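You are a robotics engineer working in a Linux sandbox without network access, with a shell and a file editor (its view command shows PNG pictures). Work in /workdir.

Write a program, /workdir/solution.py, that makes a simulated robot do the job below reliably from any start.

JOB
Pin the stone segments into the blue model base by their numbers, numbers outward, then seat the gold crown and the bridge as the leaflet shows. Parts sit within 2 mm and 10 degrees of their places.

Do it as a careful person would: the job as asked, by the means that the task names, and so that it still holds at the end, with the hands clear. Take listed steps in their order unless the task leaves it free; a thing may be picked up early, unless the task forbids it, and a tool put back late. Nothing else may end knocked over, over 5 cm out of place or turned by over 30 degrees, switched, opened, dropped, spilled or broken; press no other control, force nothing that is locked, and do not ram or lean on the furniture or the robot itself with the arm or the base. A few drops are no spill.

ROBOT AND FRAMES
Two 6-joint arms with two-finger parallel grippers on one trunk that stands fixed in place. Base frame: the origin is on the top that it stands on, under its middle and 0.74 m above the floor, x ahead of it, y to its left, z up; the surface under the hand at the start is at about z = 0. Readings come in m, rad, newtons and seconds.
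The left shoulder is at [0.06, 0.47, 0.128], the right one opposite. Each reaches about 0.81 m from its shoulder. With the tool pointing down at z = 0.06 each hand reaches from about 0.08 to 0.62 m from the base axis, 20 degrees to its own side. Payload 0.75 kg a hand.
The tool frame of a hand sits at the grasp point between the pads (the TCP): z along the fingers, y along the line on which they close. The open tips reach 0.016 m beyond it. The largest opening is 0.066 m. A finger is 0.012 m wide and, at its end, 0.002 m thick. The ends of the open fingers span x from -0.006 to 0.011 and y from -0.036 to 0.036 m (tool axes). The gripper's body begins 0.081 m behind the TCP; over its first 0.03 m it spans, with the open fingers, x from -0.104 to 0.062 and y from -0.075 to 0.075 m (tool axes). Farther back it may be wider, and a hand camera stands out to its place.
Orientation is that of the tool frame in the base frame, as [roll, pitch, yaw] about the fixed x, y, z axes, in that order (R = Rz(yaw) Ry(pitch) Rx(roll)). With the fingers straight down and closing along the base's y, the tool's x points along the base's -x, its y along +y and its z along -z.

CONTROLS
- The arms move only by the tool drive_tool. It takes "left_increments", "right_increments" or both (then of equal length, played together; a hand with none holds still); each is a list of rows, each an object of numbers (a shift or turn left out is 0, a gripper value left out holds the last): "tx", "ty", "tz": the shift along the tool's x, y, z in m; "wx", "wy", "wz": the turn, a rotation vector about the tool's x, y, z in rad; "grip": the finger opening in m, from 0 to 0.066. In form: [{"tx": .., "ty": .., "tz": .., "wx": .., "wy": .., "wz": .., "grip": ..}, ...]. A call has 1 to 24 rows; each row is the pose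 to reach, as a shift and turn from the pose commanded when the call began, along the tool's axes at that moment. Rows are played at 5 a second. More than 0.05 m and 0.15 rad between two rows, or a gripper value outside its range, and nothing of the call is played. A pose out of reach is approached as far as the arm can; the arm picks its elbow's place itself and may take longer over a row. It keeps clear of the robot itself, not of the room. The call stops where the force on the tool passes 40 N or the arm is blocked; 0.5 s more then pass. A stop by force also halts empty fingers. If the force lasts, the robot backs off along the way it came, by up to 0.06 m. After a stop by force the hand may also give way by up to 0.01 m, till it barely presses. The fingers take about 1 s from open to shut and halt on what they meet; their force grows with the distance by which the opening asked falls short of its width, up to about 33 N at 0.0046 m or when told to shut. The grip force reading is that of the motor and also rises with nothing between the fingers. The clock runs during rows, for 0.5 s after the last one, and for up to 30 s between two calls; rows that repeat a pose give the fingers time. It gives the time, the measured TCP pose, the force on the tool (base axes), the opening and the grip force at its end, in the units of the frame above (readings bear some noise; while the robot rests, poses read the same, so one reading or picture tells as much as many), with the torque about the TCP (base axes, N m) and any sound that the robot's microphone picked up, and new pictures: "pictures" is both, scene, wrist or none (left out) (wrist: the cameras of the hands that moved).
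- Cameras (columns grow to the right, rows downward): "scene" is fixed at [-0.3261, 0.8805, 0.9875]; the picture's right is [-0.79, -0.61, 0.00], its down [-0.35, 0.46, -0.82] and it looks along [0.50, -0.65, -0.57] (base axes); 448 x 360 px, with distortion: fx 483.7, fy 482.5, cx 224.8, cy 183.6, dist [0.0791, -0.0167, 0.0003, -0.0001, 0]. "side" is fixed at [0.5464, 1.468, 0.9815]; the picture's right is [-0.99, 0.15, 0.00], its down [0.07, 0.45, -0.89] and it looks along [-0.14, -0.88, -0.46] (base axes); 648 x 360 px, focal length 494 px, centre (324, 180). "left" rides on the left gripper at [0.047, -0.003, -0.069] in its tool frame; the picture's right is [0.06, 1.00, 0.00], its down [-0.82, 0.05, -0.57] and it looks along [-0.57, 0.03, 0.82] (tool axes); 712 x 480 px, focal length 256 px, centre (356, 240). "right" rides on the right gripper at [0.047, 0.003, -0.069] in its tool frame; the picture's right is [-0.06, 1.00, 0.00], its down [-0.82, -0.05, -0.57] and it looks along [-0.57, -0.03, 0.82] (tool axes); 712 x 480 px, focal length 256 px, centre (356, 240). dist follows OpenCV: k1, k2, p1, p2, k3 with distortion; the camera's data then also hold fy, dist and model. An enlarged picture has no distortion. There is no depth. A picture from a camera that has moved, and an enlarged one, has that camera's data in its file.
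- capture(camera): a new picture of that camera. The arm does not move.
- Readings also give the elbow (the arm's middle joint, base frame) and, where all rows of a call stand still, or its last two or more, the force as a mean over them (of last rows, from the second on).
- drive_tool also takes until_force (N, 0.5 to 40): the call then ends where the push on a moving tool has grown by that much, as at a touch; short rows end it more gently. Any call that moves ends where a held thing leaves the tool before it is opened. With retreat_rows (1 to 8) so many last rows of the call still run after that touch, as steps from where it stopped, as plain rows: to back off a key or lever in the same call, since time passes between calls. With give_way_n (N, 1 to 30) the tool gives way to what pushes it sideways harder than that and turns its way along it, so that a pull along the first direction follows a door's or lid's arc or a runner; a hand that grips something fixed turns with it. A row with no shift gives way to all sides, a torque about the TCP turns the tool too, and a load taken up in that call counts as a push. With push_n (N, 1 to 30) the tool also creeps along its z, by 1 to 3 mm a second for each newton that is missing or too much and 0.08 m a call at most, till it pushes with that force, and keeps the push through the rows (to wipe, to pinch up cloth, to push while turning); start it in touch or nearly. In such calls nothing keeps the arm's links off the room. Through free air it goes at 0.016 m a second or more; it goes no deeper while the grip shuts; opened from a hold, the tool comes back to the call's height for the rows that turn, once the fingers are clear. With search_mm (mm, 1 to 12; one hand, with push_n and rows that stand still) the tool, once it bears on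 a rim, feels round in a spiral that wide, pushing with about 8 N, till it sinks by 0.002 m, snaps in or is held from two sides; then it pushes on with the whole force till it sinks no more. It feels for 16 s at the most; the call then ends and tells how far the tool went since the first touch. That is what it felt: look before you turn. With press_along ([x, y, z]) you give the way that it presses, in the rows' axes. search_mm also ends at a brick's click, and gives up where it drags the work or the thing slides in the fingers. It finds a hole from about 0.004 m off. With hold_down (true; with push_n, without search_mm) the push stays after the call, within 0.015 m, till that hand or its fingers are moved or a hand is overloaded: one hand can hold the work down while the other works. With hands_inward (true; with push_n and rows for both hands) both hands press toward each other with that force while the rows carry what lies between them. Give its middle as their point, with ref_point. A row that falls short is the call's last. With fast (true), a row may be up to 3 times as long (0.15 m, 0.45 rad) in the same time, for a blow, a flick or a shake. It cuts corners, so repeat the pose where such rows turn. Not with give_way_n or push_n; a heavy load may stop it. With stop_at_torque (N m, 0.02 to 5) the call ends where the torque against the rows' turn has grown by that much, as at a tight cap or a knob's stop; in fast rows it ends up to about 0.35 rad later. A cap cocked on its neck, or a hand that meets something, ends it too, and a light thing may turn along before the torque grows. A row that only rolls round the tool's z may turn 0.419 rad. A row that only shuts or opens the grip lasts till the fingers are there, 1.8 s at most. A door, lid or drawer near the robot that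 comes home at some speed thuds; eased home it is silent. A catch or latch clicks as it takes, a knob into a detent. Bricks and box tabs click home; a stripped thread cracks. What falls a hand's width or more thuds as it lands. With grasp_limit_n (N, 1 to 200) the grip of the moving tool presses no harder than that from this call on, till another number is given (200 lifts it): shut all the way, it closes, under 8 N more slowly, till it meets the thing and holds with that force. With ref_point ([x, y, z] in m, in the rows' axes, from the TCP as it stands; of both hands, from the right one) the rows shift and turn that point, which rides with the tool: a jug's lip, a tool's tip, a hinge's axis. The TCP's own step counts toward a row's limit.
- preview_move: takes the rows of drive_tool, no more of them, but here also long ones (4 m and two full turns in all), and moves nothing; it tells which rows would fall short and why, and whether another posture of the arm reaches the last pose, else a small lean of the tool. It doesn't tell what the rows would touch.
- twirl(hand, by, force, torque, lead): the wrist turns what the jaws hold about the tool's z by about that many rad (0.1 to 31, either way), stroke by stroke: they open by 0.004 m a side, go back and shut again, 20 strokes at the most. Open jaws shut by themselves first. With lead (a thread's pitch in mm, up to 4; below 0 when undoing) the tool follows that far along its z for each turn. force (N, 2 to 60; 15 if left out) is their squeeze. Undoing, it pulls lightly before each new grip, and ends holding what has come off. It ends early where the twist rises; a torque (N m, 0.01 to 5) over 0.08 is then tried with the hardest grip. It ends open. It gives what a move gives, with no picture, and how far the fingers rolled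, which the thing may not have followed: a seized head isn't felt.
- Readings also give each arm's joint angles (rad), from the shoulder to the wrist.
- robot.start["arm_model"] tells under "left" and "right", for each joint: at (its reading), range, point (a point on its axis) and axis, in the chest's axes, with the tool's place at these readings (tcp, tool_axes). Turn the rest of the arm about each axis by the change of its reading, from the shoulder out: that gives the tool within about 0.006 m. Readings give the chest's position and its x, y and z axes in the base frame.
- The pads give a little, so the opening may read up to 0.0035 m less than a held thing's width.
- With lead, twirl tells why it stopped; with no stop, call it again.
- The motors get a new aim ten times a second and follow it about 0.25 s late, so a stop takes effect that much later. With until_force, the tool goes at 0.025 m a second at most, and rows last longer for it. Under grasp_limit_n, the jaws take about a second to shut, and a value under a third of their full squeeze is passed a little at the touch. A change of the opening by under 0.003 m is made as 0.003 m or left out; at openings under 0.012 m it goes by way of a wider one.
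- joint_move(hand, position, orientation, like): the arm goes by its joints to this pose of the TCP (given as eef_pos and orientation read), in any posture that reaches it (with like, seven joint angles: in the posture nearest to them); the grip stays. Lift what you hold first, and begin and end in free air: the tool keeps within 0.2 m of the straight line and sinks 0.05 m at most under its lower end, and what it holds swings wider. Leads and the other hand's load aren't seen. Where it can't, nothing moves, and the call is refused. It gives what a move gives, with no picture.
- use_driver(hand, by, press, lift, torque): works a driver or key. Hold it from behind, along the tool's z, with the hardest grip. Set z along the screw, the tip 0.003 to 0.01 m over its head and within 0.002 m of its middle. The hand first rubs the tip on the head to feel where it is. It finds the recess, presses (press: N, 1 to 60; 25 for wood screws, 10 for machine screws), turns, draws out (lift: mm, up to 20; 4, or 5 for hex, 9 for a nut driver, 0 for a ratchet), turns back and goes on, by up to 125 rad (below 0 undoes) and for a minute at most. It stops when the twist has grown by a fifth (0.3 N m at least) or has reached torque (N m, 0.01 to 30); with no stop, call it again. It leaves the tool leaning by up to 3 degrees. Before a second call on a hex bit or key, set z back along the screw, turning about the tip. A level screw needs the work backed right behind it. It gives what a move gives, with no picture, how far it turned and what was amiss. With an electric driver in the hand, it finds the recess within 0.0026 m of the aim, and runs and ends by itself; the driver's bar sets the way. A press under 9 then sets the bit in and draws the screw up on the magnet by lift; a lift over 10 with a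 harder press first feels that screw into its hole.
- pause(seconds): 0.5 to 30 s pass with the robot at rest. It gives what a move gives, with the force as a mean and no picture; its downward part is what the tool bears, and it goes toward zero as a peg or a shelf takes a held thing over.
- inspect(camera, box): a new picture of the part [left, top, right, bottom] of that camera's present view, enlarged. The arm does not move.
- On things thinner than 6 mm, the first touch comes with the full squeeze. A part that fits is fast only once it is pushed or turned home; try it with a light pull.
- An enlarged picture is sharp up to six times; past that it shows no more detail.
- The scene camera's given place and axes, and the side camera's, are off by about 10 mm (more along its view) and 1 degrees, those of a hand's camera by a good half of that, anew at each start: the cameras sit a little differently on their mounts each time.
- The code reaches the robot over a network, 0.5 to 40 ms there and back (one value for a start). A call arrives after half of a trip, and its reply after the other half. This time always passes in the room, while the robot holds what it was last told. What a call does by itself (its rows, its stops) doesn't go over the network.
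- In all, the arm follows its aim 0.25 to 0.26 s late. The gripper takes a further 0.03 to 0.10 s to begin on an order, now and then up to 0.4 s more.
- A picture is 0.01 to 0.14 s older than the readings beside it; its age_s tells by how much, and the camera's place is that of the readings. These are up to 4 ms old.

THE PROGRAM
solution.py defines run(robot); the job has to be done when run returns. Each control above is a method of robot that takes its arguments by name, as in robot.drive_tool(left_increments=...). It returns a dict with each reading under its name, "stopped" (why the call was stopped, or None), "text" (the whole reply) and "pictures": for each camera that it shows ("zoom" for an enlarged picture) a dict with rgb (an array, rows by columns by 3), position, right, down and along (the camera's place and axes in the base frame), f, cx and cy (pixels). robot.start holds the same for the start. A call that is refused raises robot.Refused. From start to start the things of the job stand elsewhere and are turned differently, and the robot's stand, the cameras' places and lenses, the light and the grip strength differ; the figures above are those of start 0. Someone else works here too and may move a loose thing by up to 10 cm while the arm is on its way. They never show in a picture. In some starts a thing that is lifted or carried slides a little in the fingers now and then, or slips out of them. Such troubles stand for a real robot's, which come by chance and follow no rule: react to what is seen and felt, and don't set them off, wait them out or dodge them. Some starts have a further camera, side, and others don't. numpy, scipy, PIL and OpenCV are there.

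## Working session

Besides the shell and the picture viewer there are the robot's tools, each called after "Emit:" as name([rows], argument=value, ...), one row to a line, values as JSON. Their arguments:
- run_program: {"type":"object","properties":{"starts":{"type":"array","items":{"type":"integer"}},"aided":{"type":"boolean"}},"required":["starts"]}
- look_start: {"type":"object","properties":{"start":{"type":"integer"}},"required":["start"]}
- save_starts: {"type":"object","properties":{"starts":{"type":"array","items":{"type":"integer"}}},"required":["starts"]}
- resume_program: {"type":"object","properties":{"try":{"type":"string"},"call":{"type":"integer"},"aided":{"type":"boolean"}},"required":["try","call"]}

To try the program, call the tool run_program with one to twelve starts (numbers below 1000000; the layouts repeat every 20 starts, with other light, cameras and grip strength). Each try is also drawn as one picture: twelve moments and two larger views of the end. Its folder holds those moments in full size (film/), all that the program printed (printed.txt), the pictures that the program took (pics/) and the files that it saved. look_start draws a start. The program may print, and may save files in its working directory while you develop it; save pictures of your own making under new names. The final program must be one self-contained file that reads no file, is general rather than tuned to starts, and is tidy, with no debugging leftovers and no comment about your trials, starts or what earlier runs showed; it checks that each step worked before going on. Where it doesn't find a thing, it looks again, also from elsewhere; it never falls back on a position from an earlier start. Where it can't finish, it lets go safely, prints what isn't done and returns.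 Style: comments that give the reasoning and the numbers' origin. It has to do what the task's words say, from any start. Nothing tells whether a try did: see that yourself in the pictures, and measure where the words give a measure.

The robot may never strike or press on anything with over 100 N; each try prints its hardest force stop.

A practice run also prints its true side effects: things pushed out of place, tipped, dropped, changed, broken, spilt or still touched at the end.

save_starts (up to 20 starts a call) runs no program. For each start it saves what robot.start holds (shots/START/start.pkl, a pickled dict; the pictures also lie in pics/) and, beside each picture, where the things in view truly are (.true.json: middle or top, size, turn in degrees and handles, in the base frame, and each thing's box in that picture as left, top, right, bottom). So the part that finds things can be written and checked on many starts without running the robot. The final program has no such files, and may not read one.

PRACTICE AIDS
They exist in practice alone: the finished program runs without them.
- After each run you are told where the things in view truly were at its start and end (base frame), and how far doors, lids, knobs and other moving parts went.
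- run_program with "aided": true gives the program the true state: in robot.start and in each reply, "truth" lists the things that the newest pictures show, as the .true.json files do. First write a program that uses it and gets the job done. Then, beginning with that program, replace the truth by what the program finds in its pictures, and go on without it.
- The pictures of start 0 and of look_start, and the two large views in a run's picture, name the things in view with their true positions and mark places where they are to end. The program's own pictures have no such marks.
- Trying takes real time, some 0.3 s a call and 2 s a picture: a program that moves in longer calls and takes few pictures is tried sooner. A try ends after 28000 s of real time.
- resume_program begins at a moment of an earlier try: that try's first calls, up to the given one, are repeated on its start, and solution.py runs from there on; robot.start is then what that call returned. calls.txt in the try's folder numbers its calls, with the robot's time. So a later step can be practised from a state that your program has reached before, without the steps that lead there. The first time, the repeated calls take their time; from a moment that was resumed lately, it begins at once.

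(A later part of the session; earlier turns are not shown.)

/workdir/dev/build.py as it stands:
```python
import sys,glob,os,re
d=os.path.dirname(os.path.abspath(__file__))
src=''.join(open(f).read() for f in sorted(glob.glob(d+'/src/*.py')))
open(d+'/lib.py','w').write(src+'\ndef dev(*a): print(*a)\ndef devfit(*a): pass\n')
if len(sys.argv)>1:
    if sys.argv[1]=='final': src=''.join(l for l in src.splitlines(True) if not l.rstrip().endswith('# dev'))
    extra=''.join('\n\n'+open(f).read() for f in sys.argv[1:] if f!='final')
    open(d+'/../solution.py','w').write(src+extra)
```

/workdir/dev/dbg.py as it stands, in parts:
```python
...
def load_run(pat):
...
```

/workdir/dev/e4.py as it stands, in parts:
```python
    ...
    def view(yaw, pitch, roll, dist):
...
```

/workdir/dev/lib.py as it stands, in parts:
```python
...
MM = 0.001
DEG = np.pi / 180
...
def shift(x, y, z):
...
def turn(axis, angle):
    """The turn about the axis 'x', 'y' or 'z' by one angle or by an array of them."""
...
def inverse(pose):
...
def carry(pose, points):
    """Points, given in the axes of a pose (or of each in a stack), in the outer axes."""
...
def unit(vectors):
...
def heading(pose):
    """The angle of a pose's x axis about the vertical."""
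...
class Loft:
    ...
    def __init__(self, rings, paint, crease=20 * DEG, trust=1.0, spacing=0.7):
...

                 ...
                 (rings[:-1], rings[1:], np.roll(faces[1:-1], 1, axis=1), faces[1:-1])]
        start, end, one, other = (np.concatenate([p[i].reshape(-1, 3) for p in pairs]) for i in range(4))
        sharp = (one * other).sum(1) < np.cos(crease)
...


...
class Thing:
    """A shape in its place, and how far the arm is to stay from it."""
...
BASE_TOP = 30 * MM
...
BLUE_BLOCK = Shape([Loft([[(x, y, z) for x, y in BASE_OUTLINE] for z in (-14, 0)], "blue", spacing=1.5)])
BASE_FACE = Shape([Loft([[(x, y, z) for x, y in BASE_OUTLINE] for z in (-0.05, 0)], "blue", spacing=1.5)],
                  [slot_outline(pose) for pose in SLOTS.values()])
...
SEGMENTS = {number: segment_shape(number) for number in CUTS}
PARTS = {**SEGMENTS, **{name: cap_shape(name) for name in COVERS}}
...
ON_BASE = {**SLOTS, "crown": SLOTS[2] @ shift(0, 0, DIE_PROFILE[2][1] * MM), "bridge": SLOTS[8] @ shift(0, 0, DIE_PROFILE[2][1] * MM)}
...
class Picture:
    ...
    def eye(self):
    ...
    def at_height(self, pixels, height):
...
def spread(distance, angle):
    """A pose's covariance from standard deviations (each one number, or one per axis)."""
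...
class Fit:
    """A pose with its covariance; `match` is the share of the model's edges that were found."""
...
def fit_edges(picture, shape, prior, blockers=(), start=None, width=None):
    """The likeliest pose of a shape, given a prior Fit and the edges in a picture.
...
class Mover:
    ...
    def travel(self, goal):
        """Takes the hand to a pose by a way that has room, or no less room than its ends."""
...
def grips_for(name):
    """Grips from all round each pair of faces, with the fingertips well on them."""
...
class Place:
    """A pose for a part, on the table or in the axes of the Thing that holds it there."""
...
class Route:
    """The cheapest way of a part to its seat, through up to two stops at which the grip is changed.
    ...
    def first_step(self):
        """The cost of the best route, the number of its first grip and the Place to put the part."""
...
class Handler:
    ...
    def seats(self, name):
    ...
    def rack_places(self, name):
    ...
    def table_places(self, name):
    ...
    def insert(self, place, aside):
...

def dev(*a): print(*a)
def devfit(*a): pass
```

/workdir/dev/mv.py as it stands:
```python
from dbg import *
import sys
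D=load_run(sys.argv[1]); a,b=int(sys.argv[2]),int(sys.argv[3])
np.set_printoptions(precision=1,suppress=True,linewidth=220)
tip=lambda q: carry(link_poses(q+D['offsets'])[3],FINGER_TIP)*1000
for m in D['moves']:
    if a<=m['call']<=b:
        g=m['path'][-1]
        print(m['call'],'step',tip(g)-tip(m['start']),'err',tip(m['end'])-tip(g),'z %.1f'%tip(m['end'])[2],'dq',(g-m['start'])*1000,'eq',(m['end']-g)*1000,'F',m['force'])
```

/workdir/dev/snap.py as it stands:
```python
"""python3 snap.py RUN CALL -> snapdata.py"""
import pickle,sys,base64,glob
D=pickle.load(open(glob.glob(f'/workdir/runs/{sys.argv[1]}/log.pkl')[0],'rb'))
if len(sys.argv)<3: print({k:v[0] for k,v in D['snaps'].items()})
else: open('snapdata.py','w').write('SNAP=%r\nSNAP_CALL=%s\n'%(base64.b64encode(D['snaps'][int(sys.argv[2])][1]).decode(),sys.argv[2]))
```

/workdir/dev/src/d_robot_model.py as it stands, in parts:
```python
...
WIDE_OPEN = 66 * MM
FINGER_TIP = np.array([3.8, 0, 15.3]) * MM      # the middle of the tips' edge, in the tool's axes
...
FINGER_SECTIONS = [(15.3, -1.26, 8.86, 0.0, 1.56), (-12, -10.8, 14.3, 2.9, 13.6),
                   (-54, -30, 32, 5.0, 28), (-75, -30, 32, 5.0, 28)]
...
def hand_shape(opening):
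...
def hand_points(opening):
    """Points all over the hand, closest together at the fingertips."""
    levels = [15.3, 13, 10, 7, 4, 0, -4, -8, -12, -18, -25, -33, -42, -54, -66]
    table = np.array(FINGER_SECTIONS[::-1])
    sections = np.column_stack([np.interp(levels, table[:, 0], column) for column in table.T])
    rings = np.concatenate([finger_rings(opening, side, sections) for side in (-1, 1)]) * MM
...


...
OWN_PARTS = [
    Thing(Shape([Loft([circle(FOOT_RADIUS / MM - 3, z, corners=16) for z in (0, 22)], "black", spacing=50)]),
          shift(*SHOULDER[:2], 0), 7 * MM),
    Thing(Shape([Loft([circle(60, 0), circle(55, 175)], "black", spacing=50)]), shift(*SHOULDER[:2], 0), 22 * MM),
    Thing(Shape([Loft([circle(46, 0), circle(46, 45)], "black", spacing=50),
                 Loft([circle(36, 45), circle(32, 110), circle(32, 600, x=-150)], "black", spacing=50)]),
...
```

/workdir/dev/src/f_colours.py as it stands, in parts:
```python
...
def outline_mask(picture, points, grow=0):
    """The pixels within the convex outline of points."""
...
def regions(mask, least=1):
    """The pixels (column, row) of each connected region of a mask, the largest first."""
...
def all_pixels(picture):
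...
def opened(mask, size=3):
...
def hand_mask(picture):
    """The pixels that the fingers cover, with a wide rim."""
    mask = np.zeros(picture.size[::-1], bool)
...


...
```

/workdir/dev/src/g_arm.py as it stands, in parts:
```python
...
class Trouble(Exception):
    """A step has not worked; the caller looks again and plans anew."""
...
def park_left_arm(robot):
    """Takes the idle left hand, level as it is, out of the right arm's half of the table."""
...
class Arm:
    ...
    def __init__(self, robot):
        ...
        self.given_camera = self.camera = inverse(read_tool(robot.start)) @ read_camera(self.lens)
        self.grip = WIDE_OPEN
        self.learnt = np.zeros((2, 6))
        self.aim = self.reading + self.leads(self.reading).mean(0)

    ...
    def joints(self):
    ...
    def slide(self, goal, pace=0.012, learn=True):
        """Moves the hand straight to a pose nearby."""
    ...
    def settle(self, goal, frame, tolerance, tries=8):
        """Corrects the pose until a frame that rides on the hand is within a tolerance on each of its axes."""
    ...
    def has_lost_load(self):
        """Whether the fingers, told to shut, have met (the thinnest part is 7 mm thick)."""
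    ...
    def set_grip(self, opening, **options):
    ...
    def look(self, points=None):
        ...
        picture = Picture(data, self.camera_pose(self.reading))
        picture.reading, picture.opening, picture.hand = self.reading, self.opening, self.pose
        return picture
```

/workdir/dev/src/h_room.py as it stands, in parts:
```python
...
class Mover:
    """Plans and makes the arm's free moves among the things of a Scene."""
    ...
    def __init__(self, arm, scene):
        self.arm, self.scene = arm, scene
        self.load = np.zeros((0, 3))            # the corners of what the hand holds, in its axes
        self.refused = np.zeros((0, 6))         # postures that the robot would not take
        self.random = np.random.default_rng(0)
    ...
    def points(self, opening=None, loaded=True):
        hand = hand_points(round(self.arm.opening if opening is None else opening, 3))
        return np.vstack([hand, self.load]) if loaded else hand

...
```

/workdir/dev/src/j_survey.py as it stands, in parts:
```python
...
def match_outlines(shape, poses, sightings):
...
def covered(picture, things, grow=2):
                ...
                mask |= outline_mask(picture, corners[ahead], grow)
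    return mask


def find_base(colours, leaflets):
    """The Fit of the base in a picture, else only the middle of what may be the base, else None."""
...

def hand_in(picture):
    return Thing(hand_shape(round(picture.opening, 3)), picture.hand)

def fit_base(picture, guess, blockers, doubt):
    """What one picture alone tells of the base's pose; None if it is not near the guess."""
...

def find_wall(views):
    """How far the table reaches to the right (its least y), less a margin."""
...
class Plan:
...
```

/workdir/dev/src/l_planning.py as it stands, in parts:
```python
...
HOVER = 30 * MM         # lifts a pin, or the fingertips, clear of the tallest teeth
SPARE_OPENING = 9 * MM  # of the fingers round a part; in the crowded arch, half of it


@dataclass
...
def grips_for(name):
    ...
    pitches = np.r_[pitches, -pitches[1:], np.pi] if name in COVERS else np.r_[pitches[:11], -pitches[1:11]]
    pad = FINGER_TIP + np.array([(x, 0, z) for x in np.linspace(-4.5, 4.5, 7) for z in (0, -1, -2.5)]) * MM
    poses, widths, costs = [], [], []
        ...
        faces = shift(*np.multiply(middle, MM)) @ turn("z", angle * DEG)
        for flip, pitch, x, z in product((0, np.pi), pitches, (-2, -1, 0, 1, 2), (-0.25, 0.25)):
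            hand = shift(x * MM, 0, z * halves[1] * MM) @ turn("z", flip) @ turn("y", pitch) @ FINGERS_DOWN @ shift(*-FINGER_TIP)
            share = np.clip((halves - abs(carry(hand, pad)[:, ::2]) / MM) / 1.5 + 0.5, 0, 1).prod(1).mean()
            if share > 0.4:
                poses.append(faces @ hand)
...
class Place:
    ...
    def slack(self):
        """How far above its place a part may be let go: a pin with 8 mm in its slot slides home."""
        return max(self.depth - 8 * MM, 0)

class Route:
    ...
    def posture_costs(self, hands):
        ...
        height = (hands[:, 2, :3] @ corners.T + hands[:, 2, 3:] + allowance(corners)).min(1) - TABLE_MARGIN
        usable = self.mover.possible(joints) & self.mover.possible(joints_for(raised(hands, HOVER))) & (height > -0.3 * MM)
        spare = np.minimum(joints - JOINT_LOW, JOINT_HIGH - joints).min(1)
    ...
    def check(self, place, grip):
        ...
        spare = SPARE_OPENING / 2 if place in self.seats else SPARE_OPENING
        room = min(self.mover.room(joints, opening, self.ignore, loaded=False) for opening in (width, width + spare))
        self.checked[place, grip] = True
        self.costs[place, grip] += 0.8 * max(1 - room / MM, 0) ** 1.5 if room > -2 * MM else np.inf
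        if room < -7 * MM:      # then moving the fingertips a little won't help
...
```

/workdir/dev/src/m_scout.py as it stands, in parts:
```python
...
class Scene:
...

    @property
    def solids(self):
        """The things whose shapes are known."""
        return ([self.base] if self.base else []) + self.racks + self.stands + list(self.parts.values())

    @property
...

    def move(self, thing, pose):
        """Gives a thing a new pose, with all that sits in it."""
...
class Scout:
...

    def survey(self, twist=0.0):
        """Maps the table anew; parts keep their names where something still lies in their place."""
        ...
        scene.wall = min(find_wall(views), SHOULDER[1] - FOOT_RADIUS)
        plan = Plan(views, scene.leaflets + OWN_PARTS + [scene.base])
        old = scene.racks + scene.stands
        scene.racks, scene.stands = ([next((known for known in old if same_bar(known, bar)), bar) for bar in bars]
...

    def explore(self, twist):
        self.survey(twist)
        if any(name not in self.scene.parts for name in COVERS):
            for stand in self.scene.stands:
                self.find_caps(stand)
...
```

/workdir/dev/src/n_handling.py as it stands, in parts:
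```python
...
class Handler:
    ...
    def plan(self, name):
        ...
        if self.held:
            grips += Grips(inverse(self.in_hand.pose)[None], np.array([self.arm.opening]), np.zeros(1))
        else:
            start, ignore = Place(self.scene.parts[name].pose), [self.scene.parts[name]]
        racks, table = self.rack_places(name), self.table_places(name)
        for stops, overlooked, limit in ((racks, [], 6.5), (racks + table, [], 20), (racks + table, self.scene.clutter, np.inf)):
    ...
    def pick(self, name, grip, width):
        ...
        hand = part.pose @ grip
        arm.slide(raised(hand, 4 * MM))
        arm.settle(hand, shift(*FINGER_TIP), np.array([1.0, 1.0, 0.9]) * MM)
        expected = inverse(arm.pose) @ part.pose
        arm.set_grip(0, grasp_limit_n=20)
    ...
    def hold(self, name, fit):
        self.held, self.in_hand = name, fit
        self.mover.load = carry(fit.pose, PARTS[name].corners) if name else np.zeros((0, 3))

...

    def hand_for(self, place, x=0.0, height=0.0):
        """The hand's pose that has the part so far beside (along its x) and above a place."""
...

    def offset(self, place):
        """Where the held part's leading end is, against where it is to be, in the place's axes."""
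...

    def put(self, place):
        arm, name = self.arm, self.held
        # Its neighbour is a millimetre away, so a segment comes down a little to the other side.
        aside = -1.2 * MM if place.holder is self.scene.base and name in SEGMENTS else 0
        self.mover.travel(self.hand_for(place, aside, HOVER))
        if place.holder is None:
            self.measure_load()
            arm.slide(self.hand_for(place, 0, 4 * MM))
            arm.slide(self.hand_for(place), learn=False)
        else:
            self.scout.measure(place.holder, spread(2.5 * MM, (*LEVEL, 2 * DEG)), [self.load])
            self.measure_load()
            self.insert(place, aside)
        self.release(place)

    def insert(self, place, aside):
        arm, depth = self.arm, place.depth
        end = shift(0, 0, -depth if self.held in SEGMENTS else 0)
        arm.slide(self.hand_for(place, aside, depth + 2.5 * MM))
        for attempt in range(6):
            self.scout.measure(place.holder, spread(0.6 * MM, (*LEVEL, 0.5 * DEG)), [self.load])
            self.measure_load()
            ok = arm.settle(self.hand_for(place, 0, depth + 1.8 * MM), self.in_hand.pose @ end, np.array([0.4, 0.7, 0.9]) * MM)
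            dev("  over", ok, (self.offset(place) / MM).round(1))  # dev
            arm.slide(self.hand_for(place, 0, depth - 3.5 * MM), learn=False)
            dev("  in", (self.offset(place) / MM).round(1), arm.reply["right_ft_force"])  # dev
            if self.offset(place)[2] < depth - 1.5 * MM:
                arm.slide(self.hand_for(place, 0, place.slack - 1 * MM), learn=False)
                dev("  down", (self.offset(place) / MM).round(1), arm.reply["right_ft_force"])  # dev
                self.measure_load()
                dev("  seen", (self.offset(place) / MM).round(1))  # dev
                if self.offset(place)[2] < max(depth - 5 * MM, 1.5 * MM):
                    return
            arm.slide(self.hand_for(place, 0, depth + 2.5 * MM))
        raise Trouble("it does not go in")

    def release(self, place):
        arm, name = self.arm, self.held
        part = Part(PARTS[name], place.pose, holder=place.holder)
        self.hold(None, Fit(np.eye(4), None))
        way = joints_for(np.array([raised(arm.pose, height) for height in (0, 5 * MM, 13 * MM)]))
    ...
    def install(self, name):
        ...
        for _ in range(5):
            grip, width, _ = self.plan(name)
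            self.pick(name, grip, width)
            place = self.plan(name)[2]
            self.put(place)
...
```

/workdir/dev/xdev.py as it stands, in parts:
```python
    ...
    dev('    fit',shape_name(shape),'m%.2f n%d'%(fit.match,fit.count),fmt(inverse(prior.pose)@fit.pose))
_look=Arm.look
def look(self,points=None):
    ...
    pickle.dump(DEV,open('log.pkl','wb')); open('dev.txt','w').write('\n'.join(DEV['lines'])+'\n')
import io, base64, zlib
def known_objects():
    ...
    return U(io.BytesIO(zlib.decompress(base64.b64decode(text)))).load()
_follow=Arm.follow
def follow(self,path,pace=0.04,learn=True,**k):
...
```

View /tmp/m.png

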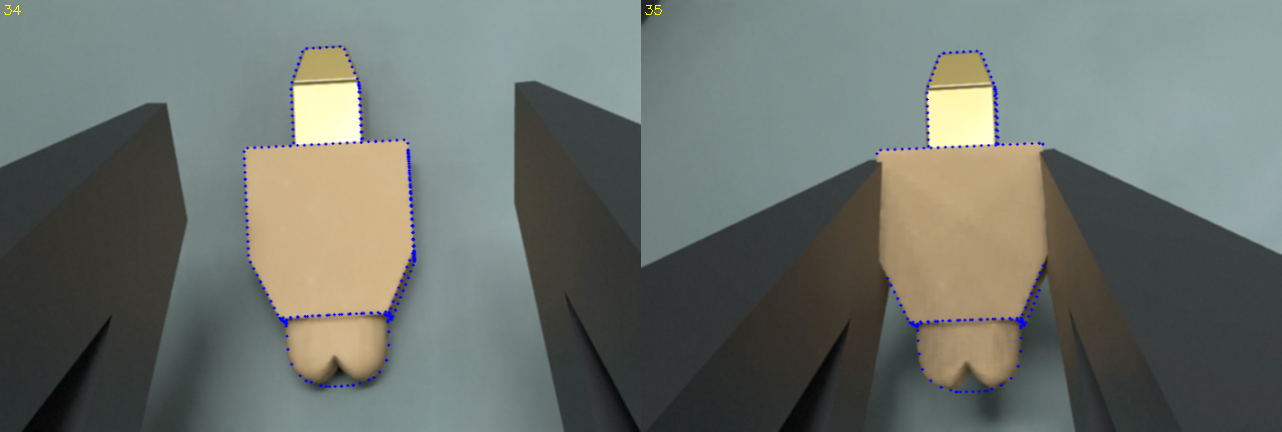

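```bash
cd /workdir/dev
cat > ed.py <<'E'
def sub(f,a,b,n=1):
    f='/workdir/dev/src/'+f; s=open(f).read(); assert a in s,(f,a); open(f,'w').write(s.replace(a,b,n))
def between(f,a,b,new):
    """replace from the start of a up to (not including) b"""
    f='/workdir/dev/src/'+f; s=open(f).read(); i=s.index(a); j=s.index(b,i+1) if b else len(s); open(f,'w').write(s[:i]+new+s[j:])
E
python3 - <<'E'
from ed import *
sub('d_robot_model.py','''    levels = [15.3, 13, 10, 7, 4, 0, -4, -8, -12, -18, -25, -33, -42, -54, -66]
    table = np.array(FINGER_SECTIONS[::-1])
''','''    levels = [16.3, 13.5, 10, 7, 4, 0, -4, -8, -12, -18, -25, -33, -42, -54, -66]
    # The fingers' stated width and length are a millimetre more all round than their outline shows.
    table = np.array(FINGER_SECTIONS[::-1]) + (1, -1, 1, 0, 0)
''')
# the load belongs to the arm, so that pictures can mask it
sub('h_room.py','''        self.load = np.zeros((0, 3))            # the corners of what the hand holds, in its axes
''','')
sub('h_room.py','np.vstack([hand, self.load])','np.vstack([hand, self.arm.load])')
sub('g_arm.py','''        self.grip = WIDE_OPEN
''','''        self.grip = WIDE_OPEN
        self.load = np.zeros((0, 3))    # the corners of what the hand holds, in its axes
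''')
sub('g_arm.py','picture.reading, picture.opening, picture.hand = self.reading, self.opening, self.pose','picture.reading, picture.opening, picture.hand, picture.load = self.reading, self.opening, self.pose, self.load')
sub('n_handling.py','self.mover.load =','self.arm.load =')
between('f_colours.py','    """The pixels that the fingers cover','    return mask\n','''    """The pixels that the fingers and their load cover, with a wide rim."""
    mask = np.zeros(picture.size[::-1], bool)
    for corners in [loft.corners for loft in hand_shape(round(picture.opening, 3)).lofts] + [picture.load]:
        if len(corners):
            mask |= outline_mask(picture, carry(picture.hand, corners), 3 * MM * picture.f / 0.1)
''')
sub('l_planning.py','(-2, -1, 0, 1, 2), (-0.25, 0.25))','np.arange(-3, 4), (-0.25, 0.3))')
sub('l_planning.py','''a pin with 8 mm in its slot slides home."""
        return max(self.depth - 8 * MM, 0)''','''a pin with 7 mm in its slot slides home."""
        return max(self.depth - 7 * MM, 0)''')
sub('l_planning.py','for opening in (width, width + spare))','for opening in (width - SQUEEZE, width + spare))')
sub('l_planning.py','if room > -2 * MM else np.inf','if room > -0.5 * MM else np.inf')
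sub('l_planning.py','''in the crowded arch, half of it
''','''in the crowded arch, half of it
SQUEEZE = 1.2 * MM      # by which the opening reads less than the width of a held part
''')
sub('l_planning.py','& (height > -0.3 * MM)','& (height > -0.5 * MM)')
sub('n_handling.py','np.array([self.arm.opening])','np.array([self.arm.opening + SQUEEZE])')
sub('n_handling.py','''        arm.slide(raised(hand, 4 * MM))
        arm.settle(hand, shift(*FINGER_TIP), np.array([1.0, 1.0, 0.9]) * MM)
''','''        arm.settle(raised(hand, 3 * MM), shift(*FINGER_TIP), 1.0 * MM)
        # A fingertip may come to rest on the table here, which says nothing about the joints.
        arm.slide(hand, learn=False)
''')
# base search with seated parts
between('j_survey.py','def find_base(','def hand_in','''def find_base(colours, leaflets, seated=()):
    """The Fit of the base in a picture, else only the middle of what may be the base, else None."""
    picture, guess = colours.picture, None
    blue = opened(colours.blue & ~covered(picture, leaflets))
    for pixels in regions(blue, 60)[:4]:
        middle = picture.at_height(pixels.mean(0), BASE_TOP)
        # The block's top has 56 square cm; the other model's blue frame lies beyond the mast.
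        if not 15e-4 < ground_area(picture, pixels, BASE_TOP) < 110e-4 or middle[1] > 0.12:
            continue
        guess = middle if guess is None else guess
        poses, misfits = match_outlines(BLUE_BLOCK, shift(*middle) @ turn("z", np.arange(90) * 4 * DEG), [(picture, rim_of(pixels))])
        lowest = np.flatnonzero((misfits <= np.roll(misfits, 1)) & (misfits < np.roll(misfits, -1)))
        for pose in poses[lowest[np.argsort(misfits[lowest])][:3]]:
            blockers = [hand_in(picture)] + [Thing(PARTS[name], pose @ ON_BASE[name]) for name in seated]
            fit = fit_edges(picture, BASE_FACE, Fit(pose, spread((2 * MM, 2 * MM, 6 * MM), 2.5 * DEG)), blockers)
            # Fitted once more with hardly any prior, it tells what this picture alone shows.
            fit = fit_edges(picture, BASE_FACE, Fit(fit.pose, spread(10 * MM, 5 * DEG)), blockers, fit.pose, 2)
            if fit.match > 0.8 and fit.count > 120:
                return fit
    return guess


''')
between('j_survey.py','def fit_base(','def find_wall','')
sub('m_scout.py','''        plan = Plan(views, scene.leaflets + OWN_PARTS + [scene.base])
''','''        self.follow_base(views)
        plan = Plan(views, scene.leaflets + OWN_PARTS + [scene.base] + [scene.parts[name] for name in scene.seated])
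''')
sub('m_scout.py','''    def survey(self''','''    def follow_base(self, views):
        """Finds the base anew in the view that is most nearly above it, should it have been moved."""
        scene = self.scene
        fits = [(view.picture, find_base(view, scene.leaflets, scene.seated)) for view in views]
        fits = [(unit(picture.eye - fit.pose[:3, 3])[2], fit.pose) for picture, fit in fits if isinstance(fit, Fit)]
        if fits:
            pose = max(fits, key=lambda fit: fit[0])[1]
            scene.move(scene.base, shift(*pose[:2, 3], BASE_TOP) @ turn("z", heading(pose)))

    def survey(self''')
sub('m_scout.py','''    def move(self, thing''','''    @property
    def seated(self):
        return [name for name, part in self.parts.items() if part.holder is self.base]

    def move(self, thing''')
sub('n_handling.py','''        arm.slide(self.hand_for(place, aside, depth + 2.5 * MM))
        for attempt''','''        snapshot((self, place), "insert %s" % self.held)  # dev
        arm.slide(self.hand_for(place, aside, depth + 2.5 * MM))
        for attempt''')
E
sed -i "s/def devfit(\*a): pass/def devfit(*a): pass\\\\ndef snapshot(*a): pass/" build.py
cat > src/o_job.py <<'E'


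# ---------------------------------------------------------------------------
# The job
# ---------------------------------------------------------------------------

class Job:
    def __init__(self, robot):
        self.arm, self.scene = Arm(robot), Scene()
        self.mover = Mover(self.arm, self.scene)
        self.scout = Scout(self.mover)
        self.handler = Handler(self.scout)

    def recover(self, trouble):
        arm = self.arm
        if self.handler.held and arm.has_lost_load():
            self.handler.hold(None, None)
        for name, part in list(self.scene.parts.items()):
            if isinstance(trouble, Lost) and part is trouble.thing:
                del self.scene.parts[name]
        if not self.handler.held:
            arm.set_grip(max(arm.opening, 0.025))

    def work(self):
        self.scout.calibrate()
        for attempt in range(8):
            try:
                self.scout.explore(0.5 * np.sin(2.4 * attempt))
                dev(sorted(map(str, self.scene.parts)))  # dev
                for name in PARTS:
                    if name not in self.scene.seated:
                        dev("==", name)  # dev
                        snapshot(self, "install %s" % name)  # dev
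                        if name not in self.scene.parts and name != self.handler.held:
                            raise Trouble("it has not been found")
                        self.handler.install(name)
                return
            except Trouble as trouble:
                dev("TROUBLE", trouble)  # dev
                snapshot((self, trouble.args), "trouble")  # dev
                self.recover(trouble)
E
python3 - <<'E'
from ed import *
sub('n_handling.py','''        self.arm.load = carry(fit.pose''','''        self.arm.load = carry(fit.pose''')
sub('n_handling.py','self.hold(None, Fit(np.eye(4), None))','self.hold(None, None)')
sub('n_handling.py','''            grip, width, _ = self.plan(name)
            self.pick(name, grip, width)
''','''            if not self.held:
                self.pick(name, *self.plan(name)[:2])
''')
E
cat > y1.py <<'E'
def run(robot):
    robot=Tap(robot); park_left_arm(robot); J=Job(robot)
    try: J.work()
    except Exception: dev(traceback.format_exc()[-700:])
    finally: save(J.scout)
    print(len(J.scene.seated),'seated;',sum('TROUBLE' in l for l in DEV['lines']),'troubles')
E
cat > lg.sh <<'E'
#!/bin/bash
# lg.sh RUN [from-line-pattern]: the dev log without the fits
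grep -v -e "  fit" -e " view" -e SNAP /workdir/runs/$1/dev.txt | cut -c1-${2:-130}
E
chmod +x lg.sh; python3 build.py xdev.py y1.py && python3 -c "import lib"
```

```text
(no output)
```

Emit:
run_program(starts=[0], aided=true)

```text
start 0: the program ran to its end; ended at 573 s after 380 calls; force stops 0; side effects: none; picture: runs/020_start0/film.png
truly, at the start (base frame, m): blue model base middle [0.337, -0.216, 0.015], turned 28.0 degrees; molar segment middle [0.186, -0.31, 0.004], turned 135.0 degrees; crown die middle [0.149, -0.121, 0.005], turned -75.0 degrees; three-tooth segment middle [0.143, 0.006, 0.018], turned -173.0 degrees; left incisor segment middle [0.226, -0.14, 0.018], turned 178.0 degrees; right incisor segment middle [0.224, -0.262, 0.018], turned -103.0 degrees; canine segment middle [0.359, -0.405, 0.018], turned -76.0 degrees; premolar die middle [0.282, 0.071, 0.003], turned -34.0 degrees; gap segment middle [0.412, -0.336, 0.005], turned 123.0 degrees; bridge die middle [0.226, 0.036, 0.005], turned 141.0 degrees; porcelain bridge middle [0.365, -0.029, 0.026], turned -91.0 degrees; incisal pin middle [0.44, 0.512, 0.049], turned -90.0 degrees; green upper model middle [0.343, 0.505, 0.014], turned -90.0 degrees; post rack middle [0.439, 0.56, 0.012], turned -90.0 degrees; leaflet middle [0.608, 0.375, 0.133], turned -90.0 degrees; articulator frame middle [0.307, 0.375, 0.011], turned -90.0 degrees
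truly, at the end (base frame, m): blue model base middle [0.337, -0.216, 0.015], turned 28.0 degrees; molar segment middle [0.306, -0.215, 0.036], turned -58.0 degrees; three-tooth segment middle [0.324, -0.234, 0.037], turned -35.0 degrees; left incisor segment middle [0.34, -0.239, 0.037], turned 6.0 degrees; right incisor segment middle [0.353, -0.232, 0.037], turned 48.0 degrees; canine segment middle [0.359, -0.219, 0.037], turned 85.0 degrees; premolar die middle [0.282, 0.071, 0.003], turned -34.0 degrees; gap segment middle [0.412, -0.336, 0.005], turned 123.0 degrees; bridge die middle [0.226, 0.036, 0.005], turned 141.0 degrees; porcelain bridge middle [0.365, -0.029, 0.026], turned -91.0 degrees; incisal pin middle [0.44, 0.512, 0.049], turned -90.0 degrees; die rack middle [0.269, -0.395, 0.009], turned -90.0 degrees; green upper model middle [0.343, 0.505, 0.014], turned -90.0 degrees; die rack middle [0.269, -0.035, 0.009], turned -90.0 degrees; post rack middle [0.439, 0.56, 0.012], turned -90.0 degrees; leaflet middle [0.608, 0.375, 0.133], turned -90.0 degrees
6 seated; 8 troubles
```

```bash
cd /workdir/dev; ./lg.sh 020_start0
```

```text
  19   29s p8 calibrated [0.6 0.8 1.  1.  1.1 0.9]
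  29   42s p13 survey 2 1 10 8 3 -0.578
  31   48s p14 stand 0.81 [300, -491] [('crown', np.float64(0.79), 81), ('bridge', np.float64(0.89), 219)]
  69  166s p32 ['1', '2', '3', '4', '5', '6', '7', '8', '9', 'bridge', 'crown']
  69  166s p32 == 1
  69  166s p32  plan 1 cost 4.4 tilt 89 w 16 to table
  77  182s p33  grip 15.0 of 16.2 18.6
  79  184s p34  plan 1 cost 4.3 tilt 89 w 16 to table
  86  196s p36   left (2.2 0.1 1.0 | -0.3 -1.1 0.1)
  86  196s p36  plan 1 cost 0.8 tilt 54 w 16 to base
  92  204s p37  grip 15.0 of 16.2 20.0
  94  206s p38  plan 1 cost 0.5 tilt 55 w 16 to base
 104  218s p42   over True [-0.   0.5 13.6]
 105  219s p42   in [ 0.4 -0.6  7.7] [-0.2, -2.6, -0.8]
 106  221s p42   down [0.1 0.  2.7] [-0.5, -1.4, 0.5]
 107  221s p43   seen [0.  0.  2.7]
 110  224s p44   left (0.0 0.2 -0.2 | -0.2 -0.1 -0.1)
 110  224s p44 == 2
 110  224s p44  plan 2 cost 4.8 tilt 55 w 16 to rack
 116  236s p45  grip 15.2 of 16.2 18.8
 118  238s p46  plan 2 cost 4.4 tilt 54 w 16 to rack
 125  248s p50   over True [ 0.2  0.6 13.2]
 126  250s p50   in [-0.2 -0.  10.7] [-0.3, 0.9, 5.3]
 132  255s p52   over True [-0.2 -0.3 13. ]
 133  256s p52   in [ 0.4 -0.9 10.6] [-0.2, 0.5, 5.5]
 137  259s p54   over True [ 0.2 -0.1 13.2]
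 138  260s p54   in [ 0.4 -0.8 10.8] [-1.7, -0.2, 7.2]
 142  263s p56   over True [-0.3 -0.1 13.1]
 143  264s p56   in [ 0.3 -0.6 10.9] [-1.7, -1.9, 5.2]
 148  268s p58   over True [-0.1 -0.1 12.4]
 149  270s p58   in [ 0.1 -0.5 10.9] [-3.2, -0.8, 7.0]
 154  274s p60   over True [ 0.1  0.1 12.5]
 155  275s p60   in [ 0.4 -0.9 10.9] [-1.6, 0.6, 8.3]
 156  276s p60 TROUBLE it does not go in
 166  291s p65 survey 3 1 0 6 3 -0.578
 166  291s p65 ['1', '3', '4', '5', '6', '7', '8', '9', 'bridge', 'crown']
 166  291s p65 == 2
 166  291s p65  plan 2 cost 4.4 tilt 57 w 16 to rack
 175  305s p70   over True [-0.1  0.  12.5]
 176  306s p70   in [ 0.4 -0.8 10.6] [-0.3, 1.1, 6.7]
 179  307s p72   over True [ 0.   0.5 12.8]
 180  309s p72   in [ 0.7 -0.1  9.3] [-0.1, -1.1, 0.5]
 181  310s p72   down [-0.1 -0.6  4.2] [-1.9, -2.6, 0.1]
 182  310s p73   seen [-0.4 -0.3  4.8]
 185  313s p74   left (-0.6 0.2 -0.1 | -0.4 0.8 -1.0)
 185  313s p74  plan 2 cost 0.8 tilt 0 w 16 to base
 193  326s p75  grip 15.2 of 16.2 19.7
 195  328s p76  plan 2 cost 0.4 tilt 3 w 16 to base
 204  336s p80   over True [ 0.3  0.2 12.6]
 205  338s p80   in [ 0.4 -0.3  7.9] [-0.8, -0.9, -0.4]
 206  339s p80   down [-0.1 -0.3  3.2] [0.8, 2.1, 0.0]
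 207  339s p81   seen [-0.2 -0.4  3.3]
 210  342s p82   left (0.0 -0.0 -0.2 | -0.0 0.4 1.0)
 210  342s p82 == 3
 210  342s p82  plan 3 cost 0.0 tilt 0 w 16 to base
 219  356s p83  grip 15.8 of 16.2 19.3
 221  357s p84  plan 3 cost 0.0 tilt 1 w 17 to base
 229  368s p88   over True [ 0.4  0.1 13.3]
 230  369s p88   in [ 0.3 -0.8  8.8] [-0.3, -0.2, -0.7]
 231  371s p88   down [-0.3  0.1  2.3] [-0.4, -0.1, -0.8]
 232  371s p89   seen [-0.3  0.2  2.3]
 235  374s p90   left (-0.5 0.2 -0.1 | -0.1 0.3 -0.3)
 235  374s p90 == 4
 235  374s p90  plan 4 cost 0.9 tilt 11 w 16 to base
 243  387s p91  grip 15.6 of 16.2 17.9
 245  389s p92  plan 4 cost 0.3 tilt 12 w 17 to base
 255  402s p96   over True [ 0.1 -0.7 12.9]
 256  403s p96   in [ 0.6 -0.3  8. ] [-0.4, -0.9, -1.4]
 257  405s p96   down [0.2 0.1 2.8] [1.9, 0.5, -0.3]
 258  405s p97   seen [0.5 0.2 3.1]
 261  408s p98   left (-0.1 -0.0 0.1 | -0.0 -0.3 -0.4)
 261  408s p98 == 5
 261  408s p98  plan 5 cost 0.9 tilt 11 w 16 to base
 268  420s p99  grip 15.6 of 16.2 18.6
 270  422s p100  plan 5 cost 0.0 tilt 11 w 17 to base
 285  440s p104   over False [-0.2  0.1 13.1]
 286  442s p104   in [0.5 0.1 8.2] [-2.1, -0.9, -0.2]
 287  444s p104   down [0.  0.1 3.6] [-1.3, -1.4, -0.7]
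 288  444s p105   seen [0.1 0.1 3.7]
 291  447s p106   left (0.1 -0.0 0.4 | -0.2 -0.2 -0.2)
 291  447s p106 == 6
 291  447s p106  plan 6 cost 0.8 tilt 0 w 16 to base
 297  459s p107  grip 15.4 of 16.2 19.0
 299  461s p108  plan 6 cost 0.1 tilt 0 w 17 to base
 307  471s p112   over True [ 0.3  0.2 13.3]
 308  473s p112   in [-0.4  0.5  7.3] [1.0, 1.1, 0.3]
 309  474s p112   down [0.1 0.3 2.8] [0.2, -0.5, -0.6]
 310  474s p113   seen [0.2 0.3 2.9]
 313  477s p114   left (0.2 0.0 0.2 | 0.2 -1.0 -1.2)
 313  477s p114 == 7
 313  477s p114 TROUBLE there is no way to take it to its place
 324  492s p119 survey 2 1 1 7 3 -0.578
 324  492s p119 ['1', '2', '3', '4', '5', '6', '7', '8', '9', 'bridge', 'crown']
 324  492s p119 == 7
 324  492s p119 TROUBLE there is no way to take it to its place
 335  508s p124 survey 2 1 0 5 3 -0.578
 335  508s p124 ['1', '2', '3', '4', '5', '6', '7', '8', '9', 'bridge', 'crown']
 335  508s p124 == 7
 335  508s p124 TROUBLE there is no way to take it to its place
 346  524s p129 survey 2 1 0 6 3 -0.578
 346  524s p129 ['1', '2', '3', '4', '5', '6', '7', '8', '9', 'bridge', 'crown']
 346  524s p129 == 7
 346  524s p129 TROUBLE there is no way to take it to its place
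 357  540s p134 survey 2 1 0 4 3 -0.578
 357  540s p134 ['1', '2', '3', '4', '5', '6', '7', '8', '9', 'bridge', 'crown']
 357  540s p134 == 7
 357  540s p134 TROUBLE there is no way to take it to its place
 368  555s p139 survey 2 1 0 6 3 -0.578
 368  555s p139 ['1', '2', '3', '4', '5', '6', '7', '8', '9', 'bridge', 'crown']
 368  555s p139 == 7
 368  555s p139 TROUBLE there is no way to take it to its place
 379  570s p144 survey 2 1 0 8 3 -0.578
 379  570s p144 ['1', '2', '3', '4', '5', '6', '7', '8', '9', 'bridge', 'crown']
 379  570s p144 == 7
 379  570s p144 TROUBLE there is no way to take it to its place
```

```bash
cd /workdir/dev; cat > off.py <<'E'
"""offline access to snapshots"""
from dbg import *
import lib
exec(open('/workdir/dev/xdev.py').read().split('_look=Arm.look')[0].replace('def fmt','def _fmt').replace('def dev(','def _dev(').replace('def devfit(','def _devfit('))
_x=open('/workdir/dev/xdev.py').read(); exec('class Tap: pass\n'+_x[_x.index('import io, base64'):_x.index('_follow=Arm.follow')])
def snap(run,call=None,tag=None):
    D=load_run(run)
    if call is None: call=[k for k,v in D['snaps'].items() if v[0]==tag][0]
    return restore(base64.b64encode(D['snaps'][call][1]),None)
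E
cat > /tmp/a.py <<'E'
import sys; sys.path.insert(0,'/workdir/dev')
from off import *
J=snap('020_start0',tag='trouble' if 0 else None,call=313); J=J[0] if isinstance(J,tuple) else J
H=J.handler; S=J.scene; p=S.parts[7]; print(fmt(p.pose), carry(p.pose,p.shape.corners)[:,2].min())
G=grips_for(7); print(len(G.costs))
t=time.time(); R=Route(J.mover,G,Place(p.pose),H.seats(7),H.rack_places(7)+H.table_places(7),[p]+S.clutter); print(time.time()-t)
tilt=np.round(np.arccos(-G.poses[:,2,2])/DEG)
print('start ok',np.isfinite(R.costs[-1]).sum(),sorted(set(tilt[np.isfinite(R.costs[-1])])))
print(R.first_step(),time.time()-t,R.checked.sum(1))
print('start ok',np.isfinite(R.costs[-1]).sum(),'seat ok',np.isfinite(R.costs[0]).sum())
E
python3 /tmp/a.py;  python3 vw.py 020_start0 2 0.9 49 50 61 62
```

```text
(  284.0    70.4    4.9 |   88.9  -86.7  147.5) 0.0013037211320355868
1092
0.2612435817718506
start ok 20 [np.float64(90.0), np.float64(115.0)]
(inf, None, None) 0.26496362686157227 [0 0 0 0 0 0 0 0 0 0 0 0 0 0 0 0 0 0 0 0 0 0 0 0 0 0 0 0 0 0 0 0 0 0 0 0 0 0 0 0 0 0 0 0 0 0 0 0 0 0 0 0 0 0 0 0 0 0 0 0 0 0 0 0 0 0 0 0 0 0 0 0 0 0 0 0 0 0 0 0 0 0 0 0 0 0 0 0 0 0 0 0 0 0 0 0 0 0 0
 0 0 0 0 0 0 0 0 0 0 0 0 0 0 0 0 0 0 0 0 0 0 0 0 0 0 0]
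start ok 20 seat ok 660
```

View /tmp/m.png

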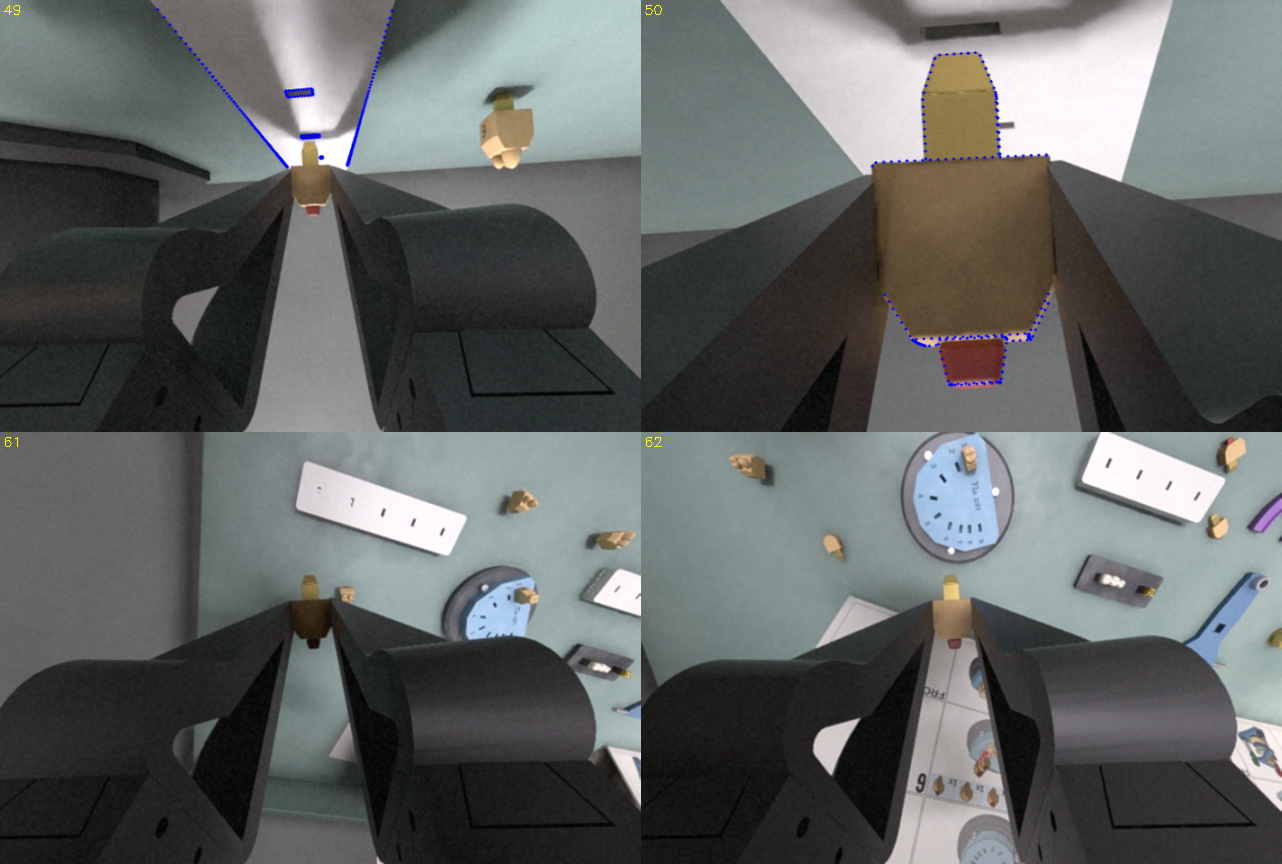

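```bash
cd /workdir/dev; python3 - <<'E'
from ed import *
sub('f_colours.py','''            mask |= outline_mask(picture, carry(picture.hand, corners), 3 * MM * picture.f / 0.1)
''','''            mask |= outline_mask(picture, carry(picture.hand, corners), 3 * MM * picture.f / 0.1)
    if picture.opening < 55 * MM:
        # Then the knuckles show on both sides, from about 30 degrees off the fingers' direction on.
        rays = picture.rays(all_pixels(picture)) @ picture.hand[:3, :3]
        mask |= (-rays[..., 0] > 0.55 * rays[..., 2]) & (abs(rays[..., 1]) > 0.25 * rays[..., 2])
''')
sub('l_planning.py','for x in np.linspace(-4.5, 4.5, 7) for z in (0, -1, -2.5)]','for x in np.linspace(-5.5, 5.5, 7) for z in (0.7, -0.5, -2)]')
sub('l_planning.py','if share > 0.4:','if share > 0.33:')
sub('n_handling.py','''            start, ignore = Place(self.scene.parts[name].pose), [self.scene.parts[name]]
''','''            part = self.scene.parts[name]
            start, ignore = Place(part.pose), [part]
            # What lies on the table shows its height there better than the calibration does.
            foot = carry(part.pose, part.shape.corners)[:, 2].min()
            if foot < 3 * MM:
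                start = Place(shift(0, 0, -foot) @ part.pose)
''')
between('n_handling.py','    def hand_for(','    def offset(','''    def hand_for(self, place, x=0.0, y=0.0, z=0.0):
        """The hand's pose that has the part so far beside (in its own axes) and above a place."""
        return shift(0, 0, z) @ place.pose @ shift(x, y, 0) @ inverse(self.in_hand.pose)

''')
between('n_handling.py','    def put(','    def release(','''    def put(self, place):
        arm, name = self.arm, self.held
        # Its neighbour is a millimetre away, so a segment comes down a little to the other side.
        aside = -1.2 * MM if place.holder is self.scene.base and name in SEGMENTS else 0
        self.mover.travel(self.hand_for(place, x=aside, z=HOVER))
        if place.holder is None:
            self.measure_load()
            arm.slide(self.hand_for(place, z=4 * MM))
            arm.slide(self.hand_for(place), learn=False)
        else:
            self.scout.measure(place.holder, spread(2.5 * MM, (*LEVEL, 2 * DEG)), [self.load])
            self.measure_load()
            arm.slide(self.hand_for(place, x=aside, z=place.depth + 2.5 * MM))
            self.insert(place)
        self.release(place)

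    def insert(self, place):
        """Lowers the held part into its place; where it lands on the rim, it tries beside that."""
        arm, depth = self.arm, place.depth
        end = shift(0, 0, -depth if self.held in SEGMENTS else 0)
        snapshot((self, place), "insert %s" % self.held)  # dev
        drift = np.zeros(2)
        # The taper catches from about 0.8 mm off across the pin, which is also what pictures may err by.
        for attempt, x in enumerate(np.array([0, 0.8, -0.8, 0, 1.5, -1.5, 0.6, -0.6, 2.2, -2.2]) * MM):
            if attempt % 3 == 0:
                self.scout.measure(place.holder, spread(0.6 * MM, (*LEVEL, 0.5 * DEG)), [self.load])
                self.measure_load()
            ok = arm.settle(self.hand_for(place, x, 0, depth + 1.8 * MM), self.in_hand.pose @ end, np.array([0.5, 0.8, 1.0]) * MM, tries=4)
            dev("  over", ok, (self.offset(place) / MM).round(1))  # dev
            arm.slide(self.hand_for(place, *((x, 0) - drift), depth - 3.5 * MM), learn=False)
            dev("  in", (self.offset(place) / MM).round(1), arm.reply["right_ft_force"])  # dev
            drift += 0.5 * (self.offset(place)[:2] - (x, 0))
            if self.offset(place)[2] < depth - 1.5 * MM:
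                arm.slide(self.hand_for(place, *self.offset(place)[:2] / 2, place.slack - 1 * MM), learn=False)
                dev("  down", (self.offset(place) / MM).round(1), arm.reply["right_ft_force"])  # dev
                self.measure_load()
                dev("  seen", (self.offset(place) / MM).round(1))  # dev
                if self.offset(place)[2] < place.slack + 1.5 * MM:
                    return
            arm.slide(self.hand_for(place, x, 0, depth + 2 * MM))
        raise Trouble("it does not go in")

''')
sub('m_scout.py','''    def explore(self, twist):
''','''    def explore(self, twist):
        if not len(self.arm.load):
            self.arm.set_grip(WIDE_OPEN)
''')
sub('o_job.py','range(8)','range(4)')
E
python3 build.py xdev.py y1.py && python3 /tmp/a.py | cut -c1-200
```

```text
(  284.0    70.4    4.9 |   88.9  -86.7  147.5) 0.0013037211320355868
1144
0.2953057289123535
start ok 24 [np.float64(90.0), np.float64(115.0)]
(np.float64(10.921224318008619), np.int64(127), Place(local=array([[ 0.05, -0.65,  0.76,  0.2 ],
       [ 0.06, -0.76, -0.65, -0.19],
       [ 1.  ,  0.08,  0.  ,  0.  ],
       [ 0.  ,  0.  ,  0.  ,  1.  ]]), holder=None, depth=0.0)) 6.879595041275024 [344  52   0  15   0 254   0   9   2  21   2   0   7   0   0   0   0   0   0   0   0   0   0   0   0   0   0   0   0  
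  11   0   0   0   0   0   0   0   8   0   0   0  11   0   0   0   2   0   0   0   6   0   0   0  11   0   0   0  11   0   0   0  11   0   0   0   4   0   0   0  10   0   0   0  11   0   0   0   0
   0   0   0  11   0   0   0  11   0   0   0  10   0   0   0   8   0   0   0   9   0   0   0  11   0   0   0   6]
start ok 24 seat ok 318
```

```bash
cd /workdir/dev; python3 - <<'E'
from ed import *
sub('o_job.py','''        self.scout.calibrate()
        for attempt in range(4):
            try:
                self.scout.explore(0.5 * np.sin(2.4 * attempt))
''','''        for attempt in range(4):
            try:
                if not self.scene.base:
                    self.scout.calibrate()
                if self.stale:
                    self.scout.explore(0.5 * np.sin(2.4 * attempt))
                    self.stale = False
''')
sub('o_job.py','''        self.handler = Handler(self.scout)
''','''        self.handler = Handler(self.scout)
        self.stale = True       # the table has to be mapped anew
''')
sub('o_job.py','''        arm = self.arm
''','''        arm, self.stale = self.arm, True
''')
E
cat > y3.py <<'E'
def run(robot):
    robot=Tap(robot); J=restore(SNAP,robot); DEV['calls']=SNAP_CALL
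    if isinstance(J,tuple): J=J[0]; J.recover(Trouble())
    else: J.stale=False
    try: J.work()
    except Exception: dev(traceback.format_exc()[-700:])
    finally: save(J.scout)
    print(len(J.scene.seated),'seated;',sum('TROUBLE' in l for l in DEV['lines']),'troubles')
E
python3 snap.py 020_start0 313; python3 build.py xdev.py snapdata.py y3.py; sed -n 310,316p ../runs/020_start0/calls.txt | cut -c1-150
```

```text
310 474.4 s inspect
311 475.5 s drive_tool
312 477.4 s drive_tool
313 477.4 s inspect
314 478.9 s drive_tool
315 483.3 s drive_tool
316 483.3 s capture
```

Emit:
resume_program(try="020_start0", call=313, aided=true)

```text
start 0: the program ran to its end; ended at 773 s after 166 calls; force stops 0; side effects: none; picture: runs/021_start0/film.png
truly, at the start (base frame, m): blue model base middle [0.337, -0.216, 0.015], turned 28.0 degrees; molar segment middle [0.186, -0.31, 0.004], turned 135.0 degrees; crown die middle [0.149, -0.121, 0.005], turned -75.0 degrees; three-tooth segment middle [0.143, 0.006, 0.018], turned -173.0 degrees; left incisor segment middle [0.226, -0.14, 0.018], turned 178.0 degrees; right incisor segment middle [0.224, -0.262, 0.018], turned -103.0 degrees; canine segment middle [0.359, -0.405, 0.018], turned -76.0 degrees; premolar die middle [0.282, 0.071, 0.003], turned -34.0 degrees; gap segment middle [0.412, -0.336, 0.005], turned 123.0 degrees; bridge die middle [0.226, 0.036, 0.005], turned 141.0 degrees; porcelain bridge middle [0.365, -0.029, 0.026], turned -91.0 degrees; incisal pin middle [0.44, 0.512, 0.049], turned -90.0 degrees; green upper model middle [0.343, 0.505, 0.014], turned -90.0 degrees; post rack middle [0.439, 0.56, 0.012], turned -90.0 degrees; leaflet middle [0.608, 0.375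, 0.133], turned -90.0 degrees; articulator frame middle [0.307, 0.375, 0.011], turned -90.0 degrees
truly, at the end (base frame, m): blue model base middle [0.337, -0.216, 0.015], turned 28.0 degrees; molar segment middle [0.306, -0.215, 0.036], turned -58.0 degrees; three-tooth segment middle [0.324, -0.234, 0.037], turned -35.0 degrees; left incisor segment middle [0.34, -0.239, 0.037], turned 6.0 degrees; right incisor segment middle [0.353, -0.232, 0.037], turned 48.0 degrees; canine segment middle [0.359, -0.219, 0.037], turned 85.0 degrees; premolar die middle [0.024, -0.355, 0.008], turned 133.0 degrees; gap segment middle [0.412, -0.336, 0.005], turned 123.0 degrees; bridge die middle [0.226, 0.036, 0.005], turned 141.0 degrees; porcelain bridge middle [0.365, -0.029, 0.026], turned -91.0 degrees; die rack middle [0.269, -0.396, 0.009], turned -90.0 degrees; incisal pin middle [0.44, 0.512, 0.049], turned -90.0 degrees; green upper model middle [0.343, 0.505, 0.014], turned -90.0 degrees; post rack middle [0.439, 0.56, 0.012], turned -90.0 degrees; leaflet middle [0.608, 0.375, 0.133], turned -90.0 degrees; articulator frame middle [0.307, 0.375, 0.011], turned -90.0 degrees
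6 seated; 4 troubles
```

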